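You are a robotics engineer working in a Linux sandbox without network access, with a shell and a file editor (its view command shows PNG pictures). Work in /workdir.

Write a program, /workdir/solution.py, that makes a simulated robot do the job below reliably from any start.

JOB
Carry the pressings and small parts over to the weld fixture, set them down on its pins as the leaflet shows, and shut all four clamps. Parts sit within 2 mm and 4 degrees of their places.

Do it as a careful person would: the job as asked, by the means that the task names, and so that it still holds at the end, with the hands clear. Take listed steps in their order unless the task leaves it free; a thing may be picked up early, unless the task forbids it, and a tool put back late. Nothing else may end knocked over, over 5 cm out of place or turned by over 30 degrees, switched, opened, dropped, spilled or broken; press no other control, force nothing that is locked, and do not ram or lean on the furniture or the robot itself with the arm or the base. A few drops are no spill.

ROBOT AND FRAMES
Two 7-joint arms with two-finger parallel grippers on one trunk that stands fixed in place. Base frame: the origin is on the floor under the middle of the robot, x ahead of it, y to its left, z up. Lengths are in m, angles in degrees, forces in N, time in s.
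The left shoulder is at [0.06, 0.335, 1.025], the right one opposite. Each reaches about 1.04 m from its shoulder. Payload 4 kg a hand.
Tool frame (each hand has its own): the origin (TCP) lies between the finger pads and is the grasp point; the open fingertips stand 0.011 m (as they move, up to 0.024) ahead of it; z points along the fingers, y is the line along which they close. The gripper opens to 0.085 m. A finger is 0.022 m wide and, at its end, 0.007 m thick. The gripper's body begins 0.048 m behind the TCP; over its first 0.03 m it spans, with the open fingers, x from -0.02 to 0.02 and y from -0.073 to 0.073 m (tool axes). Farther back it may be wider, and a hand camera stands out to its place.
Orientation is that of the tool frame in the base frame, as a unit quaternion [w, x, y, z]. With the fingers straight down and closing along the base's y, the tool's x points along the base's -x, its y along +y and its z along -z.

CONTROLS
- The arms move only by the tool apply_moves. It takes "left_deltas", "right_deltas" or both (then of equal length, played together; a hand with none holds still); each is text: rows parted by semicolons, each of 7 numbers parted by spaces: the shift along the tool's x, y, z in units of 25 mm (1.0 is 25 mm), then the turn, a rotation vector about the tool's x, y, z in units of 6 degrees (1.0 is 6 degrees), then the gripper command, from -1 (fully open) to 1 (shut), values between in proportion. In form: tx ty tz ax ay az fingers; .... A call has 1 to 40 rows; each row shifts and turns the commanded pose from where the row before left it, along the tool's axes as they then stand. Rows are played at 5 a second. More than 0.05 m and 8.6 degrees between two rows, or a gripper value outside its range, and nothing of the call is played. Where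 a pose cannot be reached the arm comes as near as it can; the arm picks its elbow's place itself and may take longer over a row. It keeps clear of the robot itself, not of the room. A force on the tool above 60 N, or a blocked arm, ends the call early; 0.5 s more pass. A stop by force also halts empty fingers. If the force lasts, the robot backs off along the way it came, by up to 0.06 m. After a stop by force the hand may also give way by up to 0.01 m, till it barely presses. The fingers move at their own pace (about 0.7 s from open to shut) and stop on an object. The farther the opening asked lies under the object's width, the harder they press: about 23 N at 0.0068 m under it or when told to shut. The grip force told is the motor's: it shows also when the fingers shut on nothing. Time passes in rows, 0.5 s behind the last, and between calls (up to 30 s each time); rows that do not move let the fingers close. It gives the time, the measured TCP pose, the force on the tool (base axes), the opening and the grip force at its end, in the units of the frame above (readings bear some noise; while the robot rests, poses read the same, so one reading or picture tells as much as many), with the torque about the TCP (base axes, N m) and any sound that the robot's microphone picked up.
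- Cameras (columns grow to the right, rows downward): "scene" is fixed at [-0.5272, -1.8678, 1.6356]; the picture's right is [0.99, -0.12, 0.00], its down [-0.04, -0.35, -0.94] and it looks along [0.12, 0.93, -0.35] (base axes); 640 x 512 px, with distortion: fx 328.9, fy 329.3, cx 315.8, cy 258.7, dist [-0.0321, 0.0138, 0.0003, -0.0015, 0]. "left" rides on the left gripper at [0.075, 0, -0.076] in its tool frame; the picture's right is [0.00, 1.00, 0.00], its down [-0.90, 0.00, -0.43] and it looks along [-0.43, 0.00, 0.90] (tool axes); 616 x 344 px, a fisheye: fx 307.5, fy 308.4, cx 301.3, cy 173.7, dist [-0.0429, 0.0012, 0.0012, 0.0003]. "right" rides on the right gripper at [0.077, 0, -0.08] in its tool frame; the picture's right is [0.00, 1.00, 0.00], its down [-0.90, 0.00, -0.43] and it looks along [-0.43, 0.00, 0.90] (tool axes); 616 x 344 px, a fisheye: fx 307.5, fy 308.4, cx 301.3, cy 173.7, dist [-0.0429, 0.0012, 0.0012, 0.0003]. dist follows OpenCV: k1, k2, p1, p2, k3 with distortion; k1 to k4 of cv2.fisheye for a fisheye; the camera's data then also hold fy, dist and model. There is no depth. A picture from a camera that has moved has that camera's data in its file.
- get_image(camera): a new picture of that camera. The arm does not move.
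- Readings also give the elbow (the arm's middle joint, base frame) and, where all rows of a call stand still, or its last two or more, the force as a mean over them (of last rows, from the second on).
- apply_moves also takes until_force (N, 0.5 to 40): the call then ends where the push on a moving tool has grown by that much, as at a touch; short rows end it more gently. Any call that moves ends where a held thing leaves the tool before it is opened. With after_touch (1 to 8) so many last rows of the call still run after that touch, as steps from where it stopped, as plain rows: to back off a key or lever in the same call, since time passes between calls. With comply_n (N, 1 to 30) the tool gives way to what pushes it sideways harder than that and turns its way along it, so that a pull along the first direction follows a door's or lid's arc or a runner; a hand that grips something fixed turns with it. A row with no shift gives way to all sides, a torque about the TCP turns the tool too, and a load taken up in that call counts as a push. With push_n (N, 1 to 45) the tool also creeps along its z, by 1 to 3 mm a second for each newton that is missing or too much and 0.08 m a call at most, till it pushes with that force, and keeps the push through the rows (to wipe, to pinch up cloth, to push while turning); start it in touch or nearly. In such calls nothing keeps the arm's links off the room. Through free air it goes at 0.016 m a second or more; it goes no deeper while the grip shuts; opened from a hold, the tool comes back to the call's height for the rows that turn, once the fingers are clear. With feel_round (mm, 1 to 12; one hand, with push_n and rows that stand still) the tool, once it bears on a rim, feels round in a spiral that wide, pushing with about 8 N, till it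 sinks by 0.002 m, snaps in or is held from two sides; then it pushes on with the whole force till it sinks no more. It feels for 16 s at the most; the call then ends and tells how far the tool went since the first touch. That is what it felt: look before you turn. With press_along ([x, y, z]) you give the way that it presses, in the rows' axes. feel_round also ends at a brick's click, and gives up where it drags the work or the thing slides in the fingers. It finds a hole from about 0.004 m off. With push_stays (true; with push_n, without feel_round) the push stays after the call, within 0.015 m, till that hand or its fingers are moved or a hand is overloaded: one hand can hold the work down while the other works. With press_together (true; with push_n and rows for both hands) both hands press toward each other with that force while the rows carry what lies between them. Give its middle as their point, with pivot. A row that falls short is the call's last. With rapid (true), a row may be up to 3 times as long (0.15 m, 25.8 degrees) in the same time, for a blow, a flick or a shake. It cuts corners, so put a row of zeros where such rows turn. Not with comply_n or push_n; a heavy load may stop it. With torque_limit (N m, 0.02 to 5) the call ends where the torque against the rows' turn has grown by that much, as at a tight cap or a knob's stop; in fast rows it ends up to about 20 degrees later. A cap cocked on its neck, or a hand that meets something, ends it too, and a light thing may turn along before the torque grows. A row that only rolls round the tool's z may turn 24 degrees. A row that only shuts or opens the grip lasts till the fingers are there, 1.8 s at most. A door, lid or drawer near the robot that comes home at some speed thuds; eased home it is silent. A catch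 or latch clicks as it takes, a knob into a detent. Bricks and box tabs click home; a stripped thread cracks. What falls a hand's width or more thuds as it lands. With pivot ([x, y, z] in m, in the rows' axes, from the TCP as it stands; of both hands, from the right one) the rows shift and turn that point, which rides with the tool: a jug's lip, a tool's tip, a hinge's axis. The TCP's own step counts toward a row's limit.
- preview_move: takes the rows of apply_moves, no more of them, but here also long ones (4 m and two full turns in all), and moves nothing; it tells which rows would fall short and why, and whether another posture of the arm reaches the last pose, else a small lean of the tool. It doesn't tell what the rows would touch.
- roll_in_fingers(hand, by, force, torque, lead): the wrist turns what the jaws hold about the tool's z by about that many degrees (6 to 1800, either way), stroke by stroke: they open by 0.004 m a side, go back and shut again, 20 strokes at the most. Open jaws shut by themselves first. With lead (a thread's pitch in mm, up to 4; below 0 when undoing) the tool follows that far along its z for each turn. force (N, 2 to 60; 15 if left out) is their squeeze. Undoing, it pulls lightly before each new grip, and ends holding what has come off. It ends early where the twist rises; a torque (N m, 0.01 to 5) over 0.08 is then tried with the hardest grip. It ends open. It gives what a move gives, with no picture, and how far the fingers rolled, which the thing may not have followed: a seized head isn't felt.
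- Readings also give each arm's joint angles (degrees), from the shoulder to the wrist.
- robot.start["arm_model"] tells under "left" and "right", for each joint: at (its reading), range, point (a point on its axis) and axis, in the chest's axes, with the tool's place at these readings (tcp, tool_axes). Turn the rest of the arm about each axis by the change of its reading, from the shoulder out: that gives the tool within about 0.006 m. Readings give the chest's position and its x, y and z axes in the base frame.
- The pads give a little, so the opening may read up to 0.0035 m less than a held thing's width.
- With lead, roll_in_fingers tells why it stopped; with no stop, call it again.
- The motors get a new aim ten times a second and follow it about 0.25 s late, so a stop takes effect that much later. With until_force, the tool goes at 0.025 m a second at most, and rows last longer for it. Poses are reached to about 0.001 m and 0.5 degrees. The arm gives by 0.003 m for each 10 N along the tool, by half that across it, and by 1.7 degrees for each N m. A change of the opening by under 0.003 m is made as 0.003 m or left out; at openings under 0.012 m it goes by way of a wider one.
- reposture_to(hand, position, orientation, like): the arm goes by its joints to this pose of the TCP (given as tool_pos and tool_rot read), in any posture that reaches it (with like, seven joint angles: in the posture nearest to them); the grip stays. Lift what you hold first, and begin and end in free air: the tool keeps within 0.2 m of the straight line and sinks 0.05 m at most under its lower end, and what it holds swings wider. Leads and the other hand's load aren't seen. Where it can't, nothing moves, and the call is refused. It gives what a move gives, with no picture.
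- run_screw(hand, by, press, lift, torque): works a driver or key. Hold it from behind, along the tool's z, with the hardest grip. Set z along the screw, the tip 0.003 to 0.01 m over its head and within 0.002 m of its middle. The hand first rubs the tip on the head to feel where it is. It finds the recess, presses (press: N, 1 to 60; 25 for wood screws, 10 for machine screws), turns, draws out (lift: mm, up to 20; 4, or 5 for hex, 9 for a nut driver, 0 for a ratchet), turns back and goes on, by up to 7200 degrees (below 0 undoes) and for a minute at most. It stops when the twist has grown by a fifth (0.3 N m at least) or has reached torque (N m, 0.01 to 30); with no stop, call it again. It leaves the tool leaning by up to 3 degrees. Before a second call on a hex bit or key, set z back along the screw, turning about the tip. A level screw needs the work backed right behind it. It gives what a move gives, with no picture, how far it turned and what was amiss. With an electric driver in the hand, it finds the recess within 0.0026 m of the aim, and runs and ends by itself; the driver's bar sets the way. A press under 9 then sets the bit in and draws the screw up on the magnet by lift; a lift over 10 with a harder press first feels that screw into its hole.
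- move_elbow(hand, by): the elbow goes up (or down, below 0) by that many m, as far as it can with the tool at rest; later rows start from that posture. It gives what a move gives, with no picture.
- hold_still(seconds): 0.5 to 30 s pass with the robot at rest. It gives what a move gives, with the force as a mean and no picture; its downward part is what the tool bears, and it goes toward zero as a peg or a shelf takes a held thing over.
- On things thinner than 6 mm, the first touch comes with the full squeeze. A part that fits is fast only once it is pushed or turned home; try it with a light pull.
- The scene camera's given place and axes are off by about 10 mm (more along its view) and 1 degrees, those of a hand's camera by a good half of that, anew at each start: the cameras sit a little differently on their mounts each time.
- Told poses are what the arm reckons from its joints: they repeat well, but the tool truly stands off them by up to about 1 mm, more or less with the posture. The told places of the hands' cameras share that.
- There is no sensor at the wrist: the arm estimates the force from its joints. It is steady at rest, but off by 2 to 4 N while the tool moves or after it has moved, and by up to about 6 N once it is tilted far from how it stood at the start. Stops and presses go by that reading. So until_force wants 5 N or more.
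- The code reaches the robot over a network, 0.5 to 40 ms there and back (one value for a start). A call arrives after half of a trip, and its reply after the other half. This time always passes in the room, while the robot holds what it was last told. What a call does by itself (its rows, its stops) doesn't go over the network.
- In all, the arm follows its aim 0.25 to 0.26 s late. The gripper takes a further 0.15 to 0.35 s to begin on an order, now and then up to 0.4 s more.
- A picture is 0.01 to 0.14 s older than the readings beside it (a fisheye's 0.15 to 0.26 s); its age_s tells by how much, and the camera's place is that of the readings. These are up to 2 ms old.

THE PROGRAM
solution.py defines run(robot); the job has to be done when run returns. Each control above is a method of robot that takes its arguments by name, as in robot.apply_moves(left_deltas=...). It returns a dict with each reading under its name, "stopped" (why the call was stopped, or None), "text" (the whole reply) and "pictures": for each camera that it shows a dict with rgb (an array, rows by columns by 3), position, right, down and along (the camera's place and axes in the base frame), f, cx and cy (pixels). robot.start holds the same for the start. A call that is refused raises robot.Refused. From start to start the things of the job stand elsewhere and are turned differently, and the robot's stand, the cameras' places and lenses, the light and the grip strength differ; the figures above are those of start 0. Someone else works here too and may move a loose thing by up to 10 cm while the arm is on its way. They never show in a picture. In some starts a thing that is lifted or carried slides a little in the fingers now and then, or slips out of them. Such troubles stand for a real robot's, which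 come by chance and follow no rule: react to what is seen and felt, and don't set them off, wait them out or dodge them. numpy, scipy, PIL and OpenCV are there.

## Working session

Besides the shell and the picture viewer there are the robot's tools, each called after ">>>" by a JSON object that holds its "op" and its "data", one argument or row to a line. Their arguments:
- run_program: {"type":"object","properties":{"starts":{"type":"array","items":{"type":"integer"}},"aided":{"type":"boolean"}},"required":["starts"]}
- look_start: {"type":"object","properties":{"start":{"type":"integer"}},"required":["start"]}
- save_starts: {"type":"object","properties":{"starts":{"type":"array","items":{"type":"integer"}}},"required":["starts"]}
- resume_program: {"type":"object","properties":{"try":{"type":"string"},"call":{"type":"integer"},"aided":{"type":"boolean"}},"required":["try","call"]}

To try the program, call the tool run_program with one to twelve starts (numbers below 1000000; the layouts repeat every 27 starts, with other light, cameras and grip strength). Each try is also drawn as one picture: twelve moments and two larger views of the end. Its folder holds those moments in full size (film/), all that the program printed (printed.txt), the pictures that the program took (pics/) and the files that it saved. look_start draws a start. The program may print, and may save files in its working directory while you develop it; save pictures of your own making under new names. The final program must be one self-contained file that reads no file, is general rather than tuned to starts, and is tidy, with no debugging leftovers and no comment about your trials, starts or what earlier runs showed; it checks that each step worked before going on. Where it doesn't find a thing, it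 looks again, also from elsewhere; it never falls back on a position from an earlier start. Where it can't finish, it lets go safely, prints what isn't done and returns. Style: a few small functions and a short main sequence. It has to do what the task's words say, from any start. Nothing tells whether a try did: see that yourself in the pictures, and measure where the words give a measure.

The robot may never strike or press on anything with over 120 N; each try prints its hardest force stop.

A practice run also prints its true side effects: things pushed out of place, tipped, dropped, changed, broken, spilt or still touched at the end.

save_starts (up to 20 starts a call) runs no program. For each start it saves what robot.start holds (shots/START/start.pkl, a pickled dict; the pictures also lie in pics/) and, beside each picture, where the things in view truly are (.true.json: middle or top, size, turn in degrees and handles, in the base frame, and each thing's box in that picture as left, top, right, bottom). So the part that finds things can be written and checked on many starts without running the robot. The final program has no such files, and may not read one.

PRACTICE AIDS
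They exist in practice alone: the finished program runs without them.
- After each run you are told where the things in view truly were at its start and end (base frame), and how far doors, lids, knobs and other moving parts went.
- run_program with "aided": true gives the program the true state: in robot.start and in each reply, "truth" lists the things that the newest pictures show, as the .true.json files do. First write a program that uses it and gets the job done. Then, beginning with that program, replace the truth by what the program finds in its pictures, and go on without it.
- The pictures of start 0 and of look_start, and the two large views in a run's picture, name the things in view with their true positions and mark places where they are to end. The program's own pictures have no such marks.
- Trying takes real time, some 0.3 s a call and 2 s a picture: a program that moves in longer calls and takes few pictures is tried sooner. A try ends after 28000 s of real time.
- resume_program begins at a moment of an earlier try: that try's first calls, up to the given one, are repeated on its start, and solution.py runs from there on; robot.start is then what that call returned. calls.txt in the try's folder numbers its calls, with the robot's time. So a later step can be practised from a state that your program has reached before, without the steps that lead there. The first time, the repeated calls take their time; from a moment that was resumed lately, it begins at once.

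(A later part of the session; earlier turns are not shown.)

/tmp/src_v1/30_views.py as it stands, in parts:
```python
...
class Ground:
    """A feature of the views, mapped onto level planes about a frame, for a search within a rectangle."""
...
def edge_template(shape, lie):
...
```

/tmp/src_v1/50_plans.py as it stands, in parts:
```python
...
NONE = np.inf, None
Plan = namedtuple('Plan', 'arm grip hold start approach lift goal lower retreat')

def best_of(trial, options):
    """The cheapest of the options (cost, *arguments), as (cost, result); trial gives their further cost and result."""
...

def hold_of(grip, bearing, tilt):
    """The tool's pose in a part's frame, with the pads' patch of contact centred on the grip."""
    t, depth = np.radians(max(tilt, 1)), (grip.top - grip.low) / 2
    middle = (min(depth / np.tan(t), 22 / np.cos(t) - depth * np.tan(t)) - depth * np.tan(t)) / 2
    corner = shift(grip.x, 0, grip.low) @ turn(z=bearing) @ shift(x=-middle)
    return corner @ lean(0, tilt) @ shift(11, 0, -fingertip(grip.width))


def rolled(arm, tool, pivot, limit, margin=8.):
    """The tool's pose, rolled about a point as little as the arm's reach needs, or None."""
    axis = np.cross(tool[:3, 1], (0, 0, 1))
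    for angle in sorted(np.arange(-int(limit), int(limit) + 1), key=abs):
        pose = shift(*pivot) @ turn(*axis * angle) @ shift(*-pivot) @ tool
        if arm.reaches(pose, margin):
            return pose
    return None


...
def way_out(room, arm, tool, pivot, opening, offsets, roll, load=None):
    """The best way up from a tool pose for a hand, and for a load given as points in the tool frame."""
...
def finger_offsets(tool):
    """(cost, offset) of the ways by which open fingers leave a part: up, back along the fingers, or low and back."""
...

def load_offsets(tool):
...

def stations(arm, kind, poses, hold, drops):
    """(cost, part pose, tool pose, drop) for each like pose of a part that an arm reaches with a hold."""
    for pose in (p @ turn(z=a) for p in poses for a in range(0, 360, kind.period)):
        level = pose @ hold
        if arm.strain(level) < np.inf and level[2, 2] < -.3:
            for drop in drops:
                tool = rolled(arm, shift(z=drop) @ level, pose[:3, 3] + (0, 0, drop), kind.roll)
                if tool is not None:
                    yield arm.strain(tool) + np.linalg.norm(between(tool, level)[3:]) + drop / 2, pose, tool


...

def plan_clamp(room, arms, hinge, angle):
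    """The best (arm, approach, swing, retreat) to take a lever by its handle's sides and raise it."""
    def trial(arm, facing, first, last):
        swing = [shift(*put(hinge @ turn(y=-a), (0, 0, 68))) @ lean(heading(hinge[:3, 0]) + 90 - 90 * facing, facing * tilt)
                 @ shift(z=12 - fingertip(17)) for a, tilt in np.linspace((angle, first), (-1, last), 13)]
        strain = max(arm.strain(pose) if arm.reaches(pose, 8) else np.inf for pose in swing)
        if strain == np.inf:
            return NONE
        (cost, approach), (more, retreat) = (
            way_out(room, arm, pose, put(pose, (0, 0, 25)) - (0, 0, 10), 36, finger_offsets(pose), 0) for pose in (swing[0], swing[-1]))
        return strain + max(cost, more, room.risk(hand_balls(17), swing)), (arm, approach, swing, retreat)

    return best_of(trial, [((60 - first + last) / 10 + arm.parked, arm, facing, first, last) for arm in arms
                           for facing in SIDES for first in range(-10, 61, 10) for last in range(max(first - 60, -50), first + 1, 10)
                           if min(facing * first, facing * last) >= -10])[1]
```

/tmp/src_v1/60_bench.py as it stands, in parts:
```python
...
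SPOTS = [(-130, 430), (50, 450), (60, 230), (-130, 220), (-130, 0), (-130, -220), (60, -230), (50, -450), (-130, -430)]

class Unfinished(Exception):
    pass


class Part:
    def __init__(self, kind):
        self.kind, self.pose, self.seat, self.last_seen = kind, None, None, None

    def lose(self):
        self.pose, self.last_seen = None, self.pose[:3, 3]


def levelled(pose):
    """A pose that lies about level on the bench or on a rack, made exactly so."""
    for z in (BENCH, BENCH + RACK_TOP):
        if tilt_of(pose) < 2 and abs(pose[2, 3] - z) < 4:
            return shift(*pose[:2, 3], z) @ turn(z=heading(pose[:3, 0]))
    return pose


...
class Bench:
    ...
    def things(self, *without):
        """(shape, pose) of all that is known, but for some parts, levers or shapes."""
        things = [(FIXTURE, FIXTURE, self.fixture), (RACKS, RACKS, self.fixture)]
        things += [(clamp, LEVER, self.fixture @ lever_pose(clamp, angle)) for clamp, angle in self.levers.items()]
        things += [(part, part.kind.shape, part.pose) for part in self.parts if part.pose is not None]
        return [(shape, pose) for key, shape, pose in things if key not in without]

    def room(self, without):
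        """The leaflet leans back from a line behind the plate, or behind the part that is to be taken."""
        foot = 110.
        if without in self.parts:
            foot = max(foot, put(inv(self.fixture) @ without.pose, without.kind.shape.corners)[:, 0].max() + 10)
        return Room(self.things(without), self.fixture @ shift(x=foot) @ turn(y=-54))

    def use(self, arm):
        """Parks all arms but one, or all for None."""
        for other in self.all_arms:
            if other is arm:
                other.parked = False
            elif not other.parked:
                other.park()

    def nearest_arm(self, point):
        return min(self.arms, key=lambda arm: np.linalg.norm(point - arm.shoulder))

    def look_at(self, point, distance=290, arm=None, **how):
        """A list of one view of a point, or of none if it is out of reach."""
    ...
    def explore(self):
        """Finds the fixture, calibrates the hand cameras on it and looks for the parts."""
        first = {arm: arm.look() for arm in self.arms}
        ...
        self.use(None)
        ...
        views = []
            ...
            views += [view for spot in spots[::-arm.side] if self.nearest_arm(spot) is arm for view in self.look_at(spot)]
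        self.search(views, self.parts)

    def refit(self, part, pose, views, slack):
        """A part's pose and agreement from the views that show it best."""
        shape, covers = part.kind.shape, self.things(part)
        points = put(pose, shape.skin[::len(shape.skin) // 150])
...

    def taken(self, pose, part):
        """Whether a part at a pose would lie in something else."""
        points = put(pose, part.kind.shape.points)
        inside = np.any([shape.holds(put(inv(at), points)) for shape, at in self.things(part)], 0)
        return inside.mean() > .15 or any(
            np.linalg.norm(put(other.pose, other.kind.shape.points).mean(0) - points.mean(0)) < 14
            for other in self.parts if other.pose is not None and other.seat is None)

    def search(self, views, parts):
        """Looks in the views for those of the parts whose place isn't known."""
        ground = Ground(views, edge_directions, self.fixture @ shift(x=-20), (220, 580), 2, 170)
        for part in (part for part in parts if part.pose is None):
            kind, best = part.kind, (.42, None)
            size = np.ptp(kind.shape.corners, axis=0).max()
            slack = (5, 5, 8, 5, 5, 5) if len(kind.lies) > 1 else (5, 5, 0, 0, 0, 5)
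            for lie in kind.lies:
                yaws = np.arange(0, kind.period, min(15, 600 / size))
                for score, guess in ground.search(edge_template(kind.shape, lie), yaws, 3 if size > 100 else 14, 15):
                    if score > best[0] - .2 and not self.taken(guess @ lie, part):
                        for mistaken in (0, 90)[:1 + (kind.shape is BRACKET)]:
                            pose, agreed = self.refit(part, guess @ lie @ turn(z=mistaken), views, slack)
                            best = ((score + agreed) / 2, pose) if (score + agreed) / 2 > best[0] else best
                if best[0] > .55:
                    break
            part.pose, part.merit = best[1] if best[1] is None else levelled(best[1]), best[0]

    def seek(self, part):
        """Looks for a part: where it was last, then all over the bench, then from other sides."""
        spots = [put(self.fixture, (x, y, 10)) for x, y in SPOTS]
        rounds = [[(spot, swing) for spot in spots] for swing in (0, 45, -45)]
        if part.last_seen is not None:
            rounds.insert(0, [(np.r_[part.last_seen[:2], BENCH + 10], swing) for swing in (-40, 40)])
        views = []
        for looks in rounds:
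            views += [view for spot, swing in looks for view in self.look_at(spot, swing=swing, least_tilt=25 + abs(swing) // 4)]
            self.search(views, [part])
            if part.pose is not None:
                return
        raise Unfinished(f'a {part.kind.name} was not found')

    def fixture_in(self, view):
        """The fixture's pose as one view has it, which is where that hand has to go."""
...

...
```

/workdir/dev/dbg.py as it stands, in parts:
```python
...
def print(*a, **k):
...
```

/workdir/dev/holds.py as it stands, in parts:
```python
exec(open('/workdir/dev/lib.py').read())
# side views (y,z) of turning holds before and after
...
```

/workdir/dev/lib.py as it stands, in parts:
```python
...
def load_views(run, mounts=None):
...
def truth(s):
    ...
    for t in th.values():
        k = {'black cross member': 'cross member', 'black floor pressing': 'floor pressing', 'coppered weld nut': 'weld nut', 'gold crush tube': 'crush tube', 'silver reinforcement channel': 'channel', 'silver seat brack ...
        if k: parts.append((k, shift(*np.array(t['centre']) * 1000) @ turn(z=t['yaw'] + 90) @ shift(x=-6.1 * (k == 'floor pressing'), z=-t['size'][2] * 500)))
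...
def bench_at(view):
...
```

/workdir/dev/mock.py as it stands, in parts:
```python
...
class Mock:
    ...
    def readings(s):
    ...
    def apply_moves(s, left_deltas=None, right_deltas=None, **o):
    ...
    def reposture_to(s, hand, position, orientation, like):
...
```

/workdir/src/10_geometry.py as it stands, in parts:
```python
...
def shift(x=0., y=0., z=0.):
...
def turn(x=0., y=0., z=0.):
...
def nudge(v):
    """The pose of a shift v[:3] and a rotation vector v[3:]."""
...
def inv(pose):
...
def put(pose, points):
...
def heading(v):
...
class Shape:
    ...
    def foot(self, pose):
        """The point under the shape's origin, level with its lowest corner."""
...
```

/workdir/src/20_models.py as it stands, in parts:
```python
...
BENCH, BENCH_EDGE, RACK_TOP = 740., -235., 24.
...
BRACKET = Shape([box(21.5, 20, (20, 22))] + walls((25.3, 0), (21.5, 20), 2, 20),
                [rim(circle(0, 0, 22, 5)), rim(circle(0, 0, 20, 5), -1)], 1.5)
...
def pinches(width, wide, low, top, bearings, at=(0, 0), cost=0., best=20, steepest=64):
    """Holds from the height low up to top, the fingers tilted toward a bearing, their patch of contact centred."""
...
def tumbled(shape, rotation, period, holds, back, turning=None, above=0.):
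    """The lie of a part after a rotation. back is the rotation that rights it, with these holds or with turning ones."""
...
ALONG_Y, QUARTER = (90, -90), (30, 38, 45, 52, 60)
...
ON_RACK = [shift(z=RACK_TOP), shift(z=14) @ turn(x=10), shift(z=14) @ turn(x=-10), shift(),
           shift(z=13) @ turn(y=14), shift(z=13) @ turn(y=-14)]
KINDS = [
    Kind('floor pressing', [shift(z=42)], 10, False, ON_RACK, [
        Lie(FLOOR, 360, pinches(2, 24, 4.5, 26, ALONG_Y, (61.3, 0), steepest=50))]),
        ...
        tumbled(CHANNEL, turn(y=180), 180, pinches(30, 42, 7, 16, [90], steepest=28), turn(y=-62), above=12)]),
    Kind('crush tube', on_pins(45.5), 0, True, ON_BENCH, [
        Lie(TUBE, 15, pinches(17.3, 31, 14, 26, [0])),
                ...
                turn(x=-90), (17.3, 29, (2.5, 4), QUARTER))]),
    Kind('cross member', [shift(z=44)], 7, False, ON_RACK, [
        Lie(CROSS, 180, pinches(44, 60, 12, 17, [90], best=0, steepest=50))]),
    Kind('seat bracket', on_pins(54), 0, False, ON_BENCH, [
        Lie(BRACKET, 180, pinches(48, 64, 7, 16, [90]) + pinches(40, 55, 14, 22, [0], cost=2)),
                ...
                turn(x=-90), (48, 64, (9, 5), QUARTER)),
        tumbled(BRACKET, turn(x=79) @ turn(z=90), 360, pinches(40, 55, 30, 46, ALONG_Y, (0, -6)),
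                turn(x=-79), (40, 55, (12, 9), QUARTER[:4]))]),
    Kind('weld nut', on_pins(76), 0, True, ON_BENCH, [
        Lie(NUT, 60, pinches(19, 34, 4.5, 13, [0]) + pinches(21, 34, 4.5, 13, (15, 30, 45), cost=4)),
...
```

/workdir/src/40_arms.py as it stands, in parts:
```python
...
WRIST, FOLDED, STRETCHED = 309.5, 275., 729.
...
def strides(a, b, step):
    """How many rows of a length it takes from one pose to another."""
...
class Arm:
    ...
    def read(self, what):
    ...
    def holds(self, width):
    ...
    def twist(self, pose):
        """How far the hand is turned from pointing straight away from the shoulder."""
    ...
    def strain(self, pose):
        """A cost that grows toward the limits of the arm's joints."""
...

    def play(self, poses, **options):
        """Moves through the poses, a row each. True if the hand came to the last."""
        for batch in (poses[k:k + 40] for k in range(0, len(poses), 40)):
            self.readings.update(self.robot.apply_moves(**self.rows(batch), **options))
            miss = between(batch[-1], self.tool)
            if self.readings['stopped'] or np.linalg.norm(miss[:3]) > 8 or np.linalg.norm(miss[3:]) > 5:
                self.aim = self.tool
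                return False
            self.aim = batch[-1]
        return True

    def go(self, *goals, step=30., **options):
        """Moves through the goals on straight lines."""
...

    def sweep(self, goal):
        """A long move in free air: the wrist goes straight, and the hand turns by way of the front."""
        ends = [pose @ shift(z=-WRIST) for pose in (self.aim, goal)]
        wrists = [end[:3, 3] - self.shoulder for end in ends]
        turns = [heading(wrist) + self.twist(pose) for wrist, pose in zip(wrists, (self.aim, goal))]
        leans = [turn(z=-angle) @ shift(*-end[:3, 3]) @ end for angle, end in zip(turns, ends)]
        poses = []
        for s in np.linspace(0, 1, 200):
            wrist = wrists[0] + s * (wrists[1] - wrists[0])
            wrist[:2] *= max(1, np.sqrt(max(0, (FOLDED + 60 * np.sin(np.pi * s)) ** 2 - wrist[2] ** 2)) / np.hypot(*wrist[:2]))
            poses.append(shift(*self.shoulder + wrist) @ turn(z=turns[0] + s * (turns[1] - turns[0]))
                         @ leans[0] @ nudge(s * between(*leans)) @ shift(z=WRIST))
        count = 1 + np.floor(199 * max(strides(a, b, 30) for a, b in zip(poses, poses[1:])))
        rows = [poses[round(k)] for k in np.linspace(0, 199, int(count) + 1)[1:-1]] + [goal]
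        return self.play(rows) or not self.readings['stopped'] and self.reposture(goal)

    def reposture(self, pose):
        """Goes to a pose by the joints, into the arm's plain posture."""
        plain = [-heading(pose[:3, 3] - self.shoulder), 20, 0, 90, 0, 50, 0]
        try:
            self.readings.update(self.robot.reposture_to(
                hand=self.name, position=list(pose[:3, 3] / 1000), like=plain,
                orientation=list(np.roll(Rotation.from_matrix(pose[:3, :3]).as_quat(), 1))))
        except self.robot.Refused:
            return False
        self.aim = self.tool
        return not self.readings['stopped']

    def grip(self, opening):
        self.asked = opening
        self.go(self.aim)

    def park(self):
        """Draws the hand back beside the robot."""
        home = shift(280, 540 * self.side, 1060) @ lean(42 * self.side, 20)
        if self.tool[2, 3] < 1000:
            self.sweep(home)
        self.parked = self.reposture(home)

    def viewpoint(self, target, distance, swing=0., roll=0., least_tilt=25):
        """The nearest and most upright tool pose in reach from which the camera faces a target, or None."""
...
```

View /tmp/m.png

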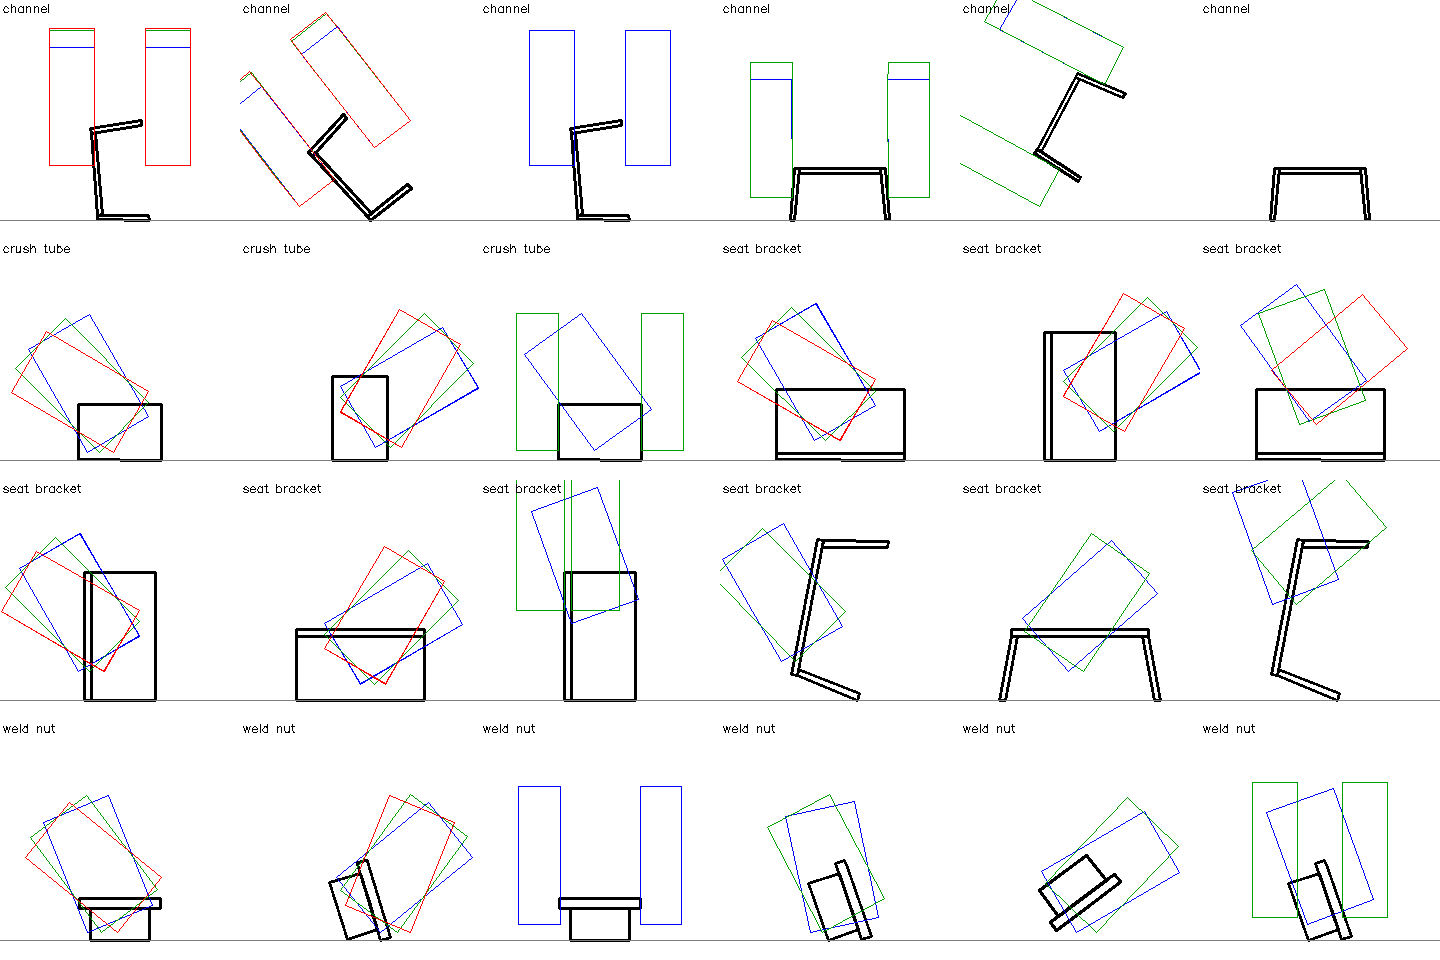

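```bash
cd /workdir && python3 - <<'E'
def edit(p, *pairs):
    s=open(p).read()
    for a,b in pairs:
        assert s.count(a)==1, (p,a,s.count(a))
        s=s.replace(a,b)
    open(p,'w').write(s)
def between(p,a,b):
    s=open(p).read(); i=s.index(a); return s[i:s.index(b,i)] if b else s[i:]
edit('src/20_models.py',('''        tumbled(BRACKET, turn(x=79) @ turn(z=90), 360, pinches(40, 55, 30, 46, ALONG_Y, (0, -6)),
                turn(x=-79), (40, 55, (12, 9), QUARTER[:4]))]),''','''        tumbled(BRACKET, turn(x=100.7) @ turn(z=90), 360, pinches(40, 55, 28, 44, ALONG_Y, (0, -10)),
                turn(x=-90), (40, 55, (10, 12), QUARTER))]),'''))
p='src/40_arms.py'
edit(p,(between(p,'    def play(','    def go('),'''    def play(self, poses, **options):
        """Moves through the poses, a row each. True if the hand came to the last."""
        for batch in (poses[k:k + 40] for k in range(0, len(poses), 40)):
            reply = self.robot.apply_moves(**self.rows(batch), **options)
            self.readings.update(reply)
            if reply['stopped'] or any('out of reach' in name for name in reply) or strides(batch[-1], self.tool, 15) > 1:
                self.aim = self.tool
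                return False
            self.aim = batch[-1]
        return True

'''),
(between(p,'    def sweep(','    def grip('),'''    def sweep(self, goal):
        """A long move in free air: the wrist goes straight as seen from above, and the hand turns by way of the front."""
        ends = self.aim, goal
        wrists = [put(pose, (0, 0, -WRIST)) - self.shoulder for pose in ends]
        turns = [heading(wrist) + self.twist(pose) for wrist, pose in zip(wrists, ends)]
        leans = [turn(z=-angle) @ shift(*-pose[:3, 3]) @ pose for angle, pose in zip(turns, ends)]
        poses = []
        for s in np.linspace(0, 1, 200):
            hand = turn(z=turns[0] + s * (turns[1] - turns[0])) @ leans[0] @ nudge(s * between(*leans)) @ shift(z=WRIST)
            wrist, margin = wrists[0] + s * (wrists[1] - wrists[0]), np.sin(np.pi * s)
            wrist[2] = ends[0][2, 3] + s * (ends[1] - ends[0])[2, 3] - hand[2, 3] - self.shoulder[2]
            far = np.clip(np.linalg.norm(wrist), FOLDED + 60 * margin, STRETCHED - 15 * margin)
            wrist[:2] *= np.sqrt(max(0, far ** 2 - wrist[2] ** 2)) / np.hypot(*wrist[:2])
            poses.append(shift(*self.shoulder + wrist) @ hand)
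        count = 1 + np.floor(199 * max(strides(a, b, 30) for a, b in zip(poses, poses[1:])))
        rows = [poses[round(k)] for k in np.linspace(0, 199, int(count) + 1)[1:-1]] + [goal]
        return self.play(rows) or not self.readings['stopped'] and self.detour(goal)

    def detour(self, goal):
        """Comes to a pose by the joints, high enough for the dip that this takes."""
        self.go(shift(z=60) @ self.aim)
        return any(self.reposture(shift(z=z) @ goal) for z in (60, 30, 0)) and self.go(goal)

    def reposture(self, pose):
        """Goes to a pose by the joints, into the arm's plain posture or else into any."""
        plain = [-heading(pose[:3, 3] - self.shoulder), 20, 0, 90, 0, 50, 0]
        for like in ({'like': plain}, {}):
            try:
                self.readings.update(self.robot.reposture_to(
                    hand=self.name, position=list(pose[:3, 3] / 1000),
                    orientation=list(np.roll(Rotation.from_matrix(pose[:3, :3]).as_quat(), 1)), **like))
            except self.robot.Refused:
                continue
            self.aim = self.tool
            return not self.readings['stopped']
        return False

    def is_wound_up(self):
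        angles = self.read('joint angles')
        return angles[1] < -30 or (np.abs(angles[[0, 2, 4]]) > (110, 140, 140)).any()

'''))
p='src/50_plans.py'
edit(p,("'arm grip hold start","'arm hold start"),
(between(p,'def hold_of(','def rolled('),''),
(between(p,'def stations(','def plan_clamp('),'''def alike(pose, period):
    return [pose @ turn(z=angle) for angle in range(0, 360, period)]


def stations(arm, places, hold, roll, drops):
    """(cost, part pose, tool pose) for each of the places (cost, part pose) that an arm reaches with a hold."""
    for cost, pose in places:
        level = pose @ hold.pose
        if arm.strain(level) < np.inf and level[2, 2] < -.3:
            for drop in drops:
                tool = rolled(arm, shift(z=drop) @ level, pose[:3, 3] + (0, 0, drop), roll)
                if tool is not None:
                    yield cost + arm.strain(tool) + np.linalg.norm(between(tool, level)[3:]) + drop / 2, pose, tool


def plan_move(room, arms, part, holds, goals):
    """The best way to bring a part to one of the goals (cost, pose) in one of the holds, as (cost, Plan)."""
    shape, roll = part.lie.shape, part.kind.roll

    def trial(arm, hold):
        def pick(pose, tool):
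            cost, approach = way_out(room, arm, tool, pose[:3, 3], hold.wide, finger_offsets(tool), roll)
            if approach is None:
                return NONE
            load = put(inv(tool) @ pose, shape.points[::2])
            more, lift = way_out(room, arm, tool, pose[:3, 3], hold.width, load_offsets(tool), roll, load)
            return max(cost, more), (pose, approach, lift)

        def place(pose, tool):
            cost, lower = way_out(room, arm, tool, shape.foot(pose), hold.width, finger_offsets(tool)[:1], roll)
            if lower is None:
                return NONE
            more, retreat = way_out(room, arm, tool, shape.foot(pose), hold.wide, finger_offsets(tool), roll)
            return max(cost, more), (pose, lower, retreat)

        cost, picked = best_of(pick, stations(arm, [(0, pose) for pose in alike(part.pose, part.lie.period)], hold, roll, [0]))
        more, placed = best_of(place, stations(arm, goals, hold, roll, (0, 3, 6, 9))) if picked else NONE
        return (cost + more, Plan(arm, hold, *picked, *placed)) if placed else NONE

    return best_of(trial, [(hold.cost + arm.parked + part.doubt(arm, hold), arm, hold) for arm in arms for hold in holds])


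'''))
p='src/60_bench.py'
edit(p,(between(p,'class Part:','def levelled'),'''class Part:
    def __init__(self, kind):
        self.kind, self.lie, self.pose, self.seat, self.last_seen, self.tried = kind, kind.lies[0], None, None, None, []

    def lose(self):
        self.pose, self.last_seen = None, self.pose[:3, 3]

    def doubt(self, arm, hold):
        """A cost for a hold like one that has not brought this part to its seat."""
        return sum(5 / (1 + strides(hold.pose, plan.hold.pose, 10) / 2) for plan in self.tried if plan.arm is arm)


'''),
("[(part, part.kind.shape, part.pose)","[(part, part.lie.shape, part.pose)"),
("without.kind.shape.corners","without.lie.shape.corners"),
(between(p,'    def use(','    def nearest_arm'),'''    def use(self, arm):
        """Parks all arms but one, or all for None."""
        for other in self.all_arms:
            if not other.parked and (other is not arm or arm.is_wound_up()):
                other.park()
            other.parked &= other is not arm

'''),
("shape, covers = part.kind.shape, self.things(part)","shape, covers = part.lie.shape, self.things(part)"),
(between(p,'    def taken(','    def fixture_in'),'''    def taken(self, pose, part):
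        """Whether a part at a pose would lie in something else."""
        points = put(pose, part.lie.shape.points)
        inside = np.any([shape.holds(put(inv(at), points)) for shape, at in self.things(part)], 0)
        return inside.mean() > .15 or any(
            np.linalg.norm(put(other.pose, other.lie.shape.points).mean(0) - points.mean(0)) < 14
            for other in self.parts if other.pose is not None and other.seat is None)

    def match(self, ground, part, lie):
        """The best (merit, pose) of a part in a lie."""
        best, part.lie, size = (FOUND, None), lie, np.ptp(lie.shape.corners, axis=0).max()
        slack = (5, 5, 8, 5, 5, 5) if part.kind.rests is ON_RACK else (5, 5, 0, 0, 0, 5)
        for rest in part.kind.rests:
            yaws = np.arange(0, lie.period, min(15, 600 / size))
            for score, guess in ground.search(edge_template(lie.shape, rest), yaws, 3 if size > 100 else 14, 15):
                if score > best[0] - .2 and not self.taken(guess @ rest, part):
                    for mistaken in (0, 90)[:1 + (40 < size < 60)]:
                        pose, agreed = self.refit(part, guess @ rest @ turn(z=mistaken), ground.views, slack)
                        best = ((score + agreed) / 2, levelled(pose)) if (score + agreed) / 2 > best[0] else best
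            if best[0] > .55:
                break
        return best

    def search(self, views, parts, lies=None):
        """Looks in the views for parts, in so many of their lies."""
        ground = Ground(views, edge_directions, self.fixture @ shift(x=-20), (220, 580), 2, 170)
        for part in parts:
            part.pose = None
            found = [(*self.match(ground, part, lie), lie) for lie in part.kind.lies[:lies]]
            part.merit = [round(f[0], 2) for f in found]
            _, part.pose, part.lie = max(found, key=lambda match: match[0])

    def seek(self, part):
        """Looks for a part: where it was last, then all over the bench, then from other sides."""
        spots = [put(self.fixture, (x, y, 10)) for x, y in SPOTS]
        rounds = [[(spot, swing) for spot in spots] for swing in (0, 45, -45)]
        if part.last_seen is not None:
            rounds.insert(0, [(np.r_[part.last_seen[:2], BENCH + 10], swing) for swing in (-40, 40)])
        views = []
        for looks in rounds:
            views += [view for spot, swing in looks for view in self.look_at(spot, swing=swing, least_tilt=25 + abs(swing) // 4)]
            self.search(views, [part])
            if part.pose is not None:
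                return
        raise Unfinished(f'a {part.kind.name} was not found')

'''),
("self.search(views, self.parts)","self.search(views, self.parts, 1)"),
("\n\nclass Unfinished","FOUND = .42\n\n\nclass Unfinished"))
E
cat > dev/t9.py <<'E'
"""search for dropped parts in the 014 pictures"""
exec(open('/workdir/dev/lib.py').read())
_K = {'black cross member': 'cross member', 'black floor pressing': 'floor pressing', 'coppered weld nut': 'weld nut', 'gold crush tube': 'crush tube', 'silver reinforcement channel': 'channel', 'silver seat bracket': 'seat bracket'}
FOUND=.3
def things(v): return (v.truth['things'] if isinstance(v.truth,dict) else v.truth) or []
for run in sys.argv[1:]:
    V=load_views(run)
    for k,v in enumerate(V[:-10]):
        if k<12 or not (v.tag.startswith('look_at') and V[k-1].tag.startswith('pick_up')): continue
        b=bench_at(v); prev=bench_at(V[k-1]); i=[n for n,(p,q) in enumerate(zip(b.parts,prev.parts)) if p.pose is None and q.pose is not None][0]; part=b.parts[i]
        W=[w for w in V[k:k+2] if w.tag.startswith('look_at')]
        T=[t for t in things(W[-1])+things(W[0]) if _K.get(t['name'])==part.kind.name]
        if not any(p.pose is None and p is not part and p.kind is part.kind for p in b.parts): T=[t for t in T if not any(p.pose is not None and p.kind is part.kind and np.linalg.norm(p.pose[:2,3]-np.array(t['centre'][:2])*1000)<5 for p in b.parts)]
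        t0=time.time(); b.search(W,[part]); L=[n for n,l in enumerate(part.kind.lies) if l is part.lie][0]
        c=None if part.pose is None else put(part.pose,(part.lie.shape.corners.min(0)+part.lie.shape.corners.max(0))/2)
        t=min(T,key=lambda t:np.linalg.norm(np.array(t['centre'])*1000-(c if c is not None else 0))) if T else None
        print(run[9:],k,part.kind.name.split()[-1],'lie',L,np.array(part.merit),'true tilt',t and t['tilt'],'err',None if c is None or t is None else (c-np.array(t['centre'])*1000).round(),'at',t and put(inv(b.fixture),np.array(t['centre'])*1000).round(),'%.0fs'%(time.time()-t0),flush=True)
E
(python3 dev/t9.py 014_start0 014_start2 014_start3 014_start6 014_start7 > /tmp/a.txt 2>&1 &  python3 dev/t9.py 014_start10 014_start11 014_start16 014_start18 014_start24 > /tmp/b.txt 2>&1; wait); cat /tmp/a.txt /tmp/b.txt | sort -k3,3 -s
```

```text
0 30 bracket lie 0 [0.52 0.37 0.46 0.36] true tilt 32 err [  0.   2. -12.] at [  90. -334.   23.] 4s
0 35 bracket lie 0 [0.8  0.48 0.46 0.48] true tilt 0 err [-1. -1.  0.] at [-177.  -76.   11.] 4s
2 30 bracket lie 2 [0.3  0.3  0.4  0.33] true tilt 90 err [-0.  1.  0.] at [173. 560.  20.] 5s
2 35 bracket lie 1 [0.43 0.46 0.37 0.41] true tilt 180 err [-4. -1.  0.] at [  58. -323.   11.] 6s
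3 27 bracket lie 0 [0.8  0.47 0.47 0.39] true tilt 0 err [-0.  4.  0.] at [ 67. 218.  11.] 5s
3 32 bracket lie 2 [0.44 0.3  0.54 0.43] true tilt 0 err [-380. -472.    9.] at [ 67. 218.  11.] 6s
6 30 bracket lie 1 [0.55 0.68 0.45 0.4 ] true tilt 180 err [0. 0. 0.] at [-71. 275.  11.] 4s
6 35 bracket lie 0 [0.8  0.5  0.51 0.42] true tilt 0 err [-1.  0.  0.] at [ -52. -320.   11.] 4s
7 32 bracket lie 1 [0.36 0.5  0.41 0.38] true tilt 180 err [-3.  0.  0.] at [178. 258.  10.] 4s
10 30 bracket lie 1 [0.51 0.66 0.55 0.47] true tilt 180 err [-0.  1.  0.] at [  -6. -251.   10.] 4s
10 35 bracket lie 0 [0.81 0.42 0.47 0.38] true tilt 0 err [-1. -0.  0.] at [-94. 271.  10.] 5s
11 30 bracket lie 1 [0.51 0.59 0.32 0.36] true tilt 180 err [-1. -1.  0.] at [-177.  519.   11.] 5s
11 35 bracket lie 3 [0.3  0.3  0.51 0.54] true tilt 90 err [5. 2. 5.] at [-119.  -32.   20.] 5s
16 27 bracket lie 0 [0.69 0.45 0.35 0.37] true tilt 0 err [-0. -0.  0.] at [115. 303.  10.] 5s
16 32 bracket lie 1 [0.46 0.69 0.48 0.41] true tilt 180 err [-0. -0.  0.] at [ -73. -255.   10.] 5s
18 30 bracket lie 0 [0.83 0.43 0.41 0.34] true tilt 0 err [-0. -2.  0.] at [ -81. -274.   11.] 5s
24 30 bracket lie 1 [0.45 0.56 0.33 0.38] true tilt 180 err [0. 0. 0.] at [-61. 281.  11.] 5s
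0 55 channel lie 0 [0.71 0.57 0.49] true tilt 0 err [-2. -0.  0.] at [-159. -461.    8.] 5s
3 52 channel lie 1 [0.33 0.59 0.35] true tilt 86 err [1. 2. 1.] at [-206. -460.   15.] 5s
6 55 channel lie 0 [0.7  0.44 0.49] true tilt 0 err [-1.  0.  0.] at [-173. -216.    8.] 6s
7 52 channel lie 1 [0.3  0.54 0.34] true tilt 86 err [-1.  2.  1.] at [ -68. -514.   14.] 5s
10 55 channel lie 0 [0.74 0.55 0.47] true tilt 0 err [-2.  1.  0.] at [-181. -375.    7.] 5s
11 55 channel lie 0 [0.68 0.44 0.54] true tilt 0 err [-0.  0.  0.] at [ -47. -269.    8.] 5s
16 52 channel lie 0 [0.65 0.51 0.52] true tilt None err None at None 4s
18 50 channel lie 0 [0.68 0.46 0.46] true tilt 0 err [-2. -1.  0.] at [-172. -247.    8.] 5s
24 50 channel lie 0 [0.62 0.51 0.43] true tilt 0 err [-2. -1.  0.] at [-188. -274.    8.] 5s
0 40 member lie 0 [0.73] true tilt 0 err [-1. -1.  0.] at [ -24. -371.   39.] 2s
2 40 member lie 0 [0.66] true tilt None err None at None 2s
3 37 member lie 0 [0.68] true tilt 0 err [2. 2. 0.] at [  -0. -381.   39.] 2s
6 40 member lie 0 [0.69] true tilt 0 err [-1. -0.  0.] at [   5. -373.   39.] 2s
7 37 member lie 0 [0.69] true tilt 0 err [-0.  1.  0.] at [  -1. -383.   38.] 2s
10 40 member lie 0 [0.68] true tilt 0 err [0. 1. 0.] at [  -1. -385.   38.] 2s
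11 40 member lie 0 [0.65] true tilt 0 err [0. 1. 0.] at [   2. -385.   39.] 2s
16 37 member lie 0 [0.64] true tilt 2 err [-0.  1. -2.] at [ -39. -321.   34.] 2s
18 35 member lie 0 [0.68] true tilt 0 err [-1. -1.  0.] at [  -5. -389.   39.] 2s
24 35 member lie 0 [0.64] true tilt 0 err [-1.  1.  0.] at [  -4. -389.   39.] 2s
0 20 nut lie 0 [0.57 0.47 0.3 ] true tilt 0 err [-1. -0. -0.] at [-184. -209.    7.] 2s
0 25 nut lie 0 [0.7  0.59 0.39] true tilt 0 err [-1. -2. -0.] at [ 67. 317.   7.] 2s
2 20 nut lie 0 [0.68 0.67 0.3 ] true tilt 0 err [ 0.  1. -0.] at [-197.  372.    7.] 2s
2 25 nut lie 2 [0.38 0.38 0.46] true tilt 106 err [0. 1. 1.] at [-129. -255.   11.] 2s
3 17 nut lie 0 [0.57 0.53 0.3 ] true tilt 0 err [-2.  0. -0.] at [-192.  116.    7.] 2s
3 22 nut lie 0 [0.77 0.52 0.42] true tilt 0 err [-3.  1. -0.] at [-209.  339.    7.] 2s
6 20 nut lie 1 [0.47 0.48 0.3 ] true tilt 0 err [-0.  1. -0.] at [-142.  144.    7.] 2s
6 25 nut lie 0 [0.71 0.61 0.61] true tilt 0 err [-1.  0. -0.] at [ 130. -264.    7.] 1s
7 20 nut lie 2 [0.4 0.4 0.5] true tilt 109 err [-1. -1.  1.] at [-124.   11.   10.] 2s
7 25 nut lie 0 [0.56 0.45 0.51] true tilt 0 err [-2. -1. -0.] at [-124.   70.    6.] 2s
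10 20 nut lie 2 [0.41 0.37 0.53] true tilt 109 err [-0. -1.  1.] at [-154.  210.   10.] 2s
10 25 nut lie 2 [0.42 0.43 0.53] true tilt 109 err [1. 0. 1.] at [-173. -104.   10.] 2s
11 20 nut lie 0 [0.56 0.49 0.3 ] true tilt 0 err [-0. -2. -0.] at [-169.  -78.    7.] 2s
11 25 nut lie 1 [0.54 0.71 0.56] true tilt 180 err [-0.  2.  0.] at [  -5. -296.    6.] 2s
16 17 nut lie 1 [0.53 0.54 0.3 ] true tilt 0 err [-0.  1. -0.] at [-171.  -70.    6.] 2s
16 22 nut lie 1 [0.57 0.71 0.43] true tilt 180 err [-0.  0.  0.] at [-174.  -21.    5.] 2s
18 20 nut lie 0 [0.55 0.44 0.3 ] true tilt 0 err [-1. -1. -0.] at [-170.   71.    7.] 2s
18 25 nut lie 1 [0.56 0.75 0.42] true tilt 180 err [-2. -1.  0.] at [-120. -234.    6.] 3s
24 20 nut lie 1 [0.47 0.73 0.3 ] true tilt 180 err [-0. -1.  0.] at [-201.  -28.    6.] 1s
24 25 nut lie 1 [0.45 0.72 0.3 ] true tilt 180 err [ 0. -1.  0.] at [-201.  -28.    6.] 2s
0 60 pressing lie 0 [0.8] true tilt 0 err [-1. -0.  0.] at [ -1. 393.  37.] 3s
2 57 pressing lie 0 [0.78] true tilt None err None at None 4s
3 57 pressing lie 0 [0.73] true tilt 0 err [-0.  3. -2.] at [  7. 396.  37.] 3s
6 60 pressing lie 0 [0.8] true tilt 0 err [-1. -0.  0.] at [  1. 390.  37.] 3s
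7 57 pressing lie 0 [0.79] true tilt 0 err [-0. -1.  0.] at [-34. 405.  36.] 3s
10 60 pressing lie 0 [0.78] true tilt 0 err [-1. -0.  0.] at [ 15. 420.  36.] 4s
11 60 pressing lie 0 [0.73] true tilt 10 err [-1. -0. -1.] at [-148.  378.   29.] 12s
16 57 pressing lie 0 [0.73] true tilt None err None at None 3s
18 55 pressing lie 0 [0.82] true tilt 0 err [-1. -0.  0.] at [ -1. 390.  37.] 3s
24 55 pressing lie 0 [0.72] true tilt 0 err [-0.  0.  0.] at [ -3. 391.  37.] 3s
0 45 tube lie 1 [0.52 0.71] true tilt 90 err [-2. -4. -0.] at [-197.  441.    9.] 1s
0 50 tube lie 1 [0.48 0.76] true tilt 90 err [-2. -1. -0.] at [-197.  441.    9.] 1s
2 45 tube lie 0 [0.52 0.38] true tilt None err None at None 1s
2 50 tube lie 1 [0.55 0.62] true tilt None err None at None 1s
3 42 tube lie 0 [0.66 0.43] true tilt 0 err [-1.  2.  0.] at [-183.   64.   13.] 1s
3 47 tube lie 0 [0.69 0.51] true tilt 90 err [-46. -21.   4.] at [-173.  165.    9.] 1s
6 45 tube lie 1 [0.43 0.67] true tilt 90 err [ 1. -0. -0.] at [-187.  353.    9.] 1s
6 50 tube lie 1 [0.54 0.67] true tilt 90 err [-1.  0. -0.] at [-77. 233.   9.] 1s
7 42 tube lie 1 [0.61 0.63] true tilt 90 err [-1. -0. -0.] at [-131.   90.    8.] 1s
7 47 tube lie 1 [0.38 0.77] true tilt 90 err [-1. -0. -0.] at [ 18. 259.   8.] 1s
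10 45 tube lie 1 [0.42 0.45] true tilt 90 err [ -19. -295.  740.] at [-138.  506. -732.] 1s
10 50 tube lie 0 [0.45 0.44] true tilt 90 err [ -22. -288.  744.] at [-138.  506. -732.] 1s
11 45 tube lie 0 [0.39 0.32] true tilt 90 err [124.  20. 744.] at [-256.  353. -731.] 1s
11 50 tube lie 1 [0.52 0.74] true tilt 90 err [-1. -0. -0.] at [-191.  236.    9.] 1s
16 42 tube lie 0 [0.86 0.3 ] true tilt 180 err [ 0. -0.  0.] at [-196.   95.   12.] 1s
16 47 tube lie 1 [0.35 0.64] true tilt 90 err [-1. -0. -0.] at [ 80. 320.   8.] 1s
18 40 tube lie 0 [0.51 0.39] true tilt 0 err [-1. -2. -2.] at [-190. -148.   15.] 1s
18 45 tube lie 0 [0.69 0.3 ] true tilt 0 err [-1.  1.  0.] at [-36. 284.  13.] 1s
24 40 tube lie 1 [0.55 0.74] true tilt 90 err [ 0. -1. -0.] at [ 15. 289.   9.] 1s
24 45 tube lie 0 [0.73 0.68] true tilt 0 err [0. 0. 0.] at [-164.  314.   13.] 1s
```

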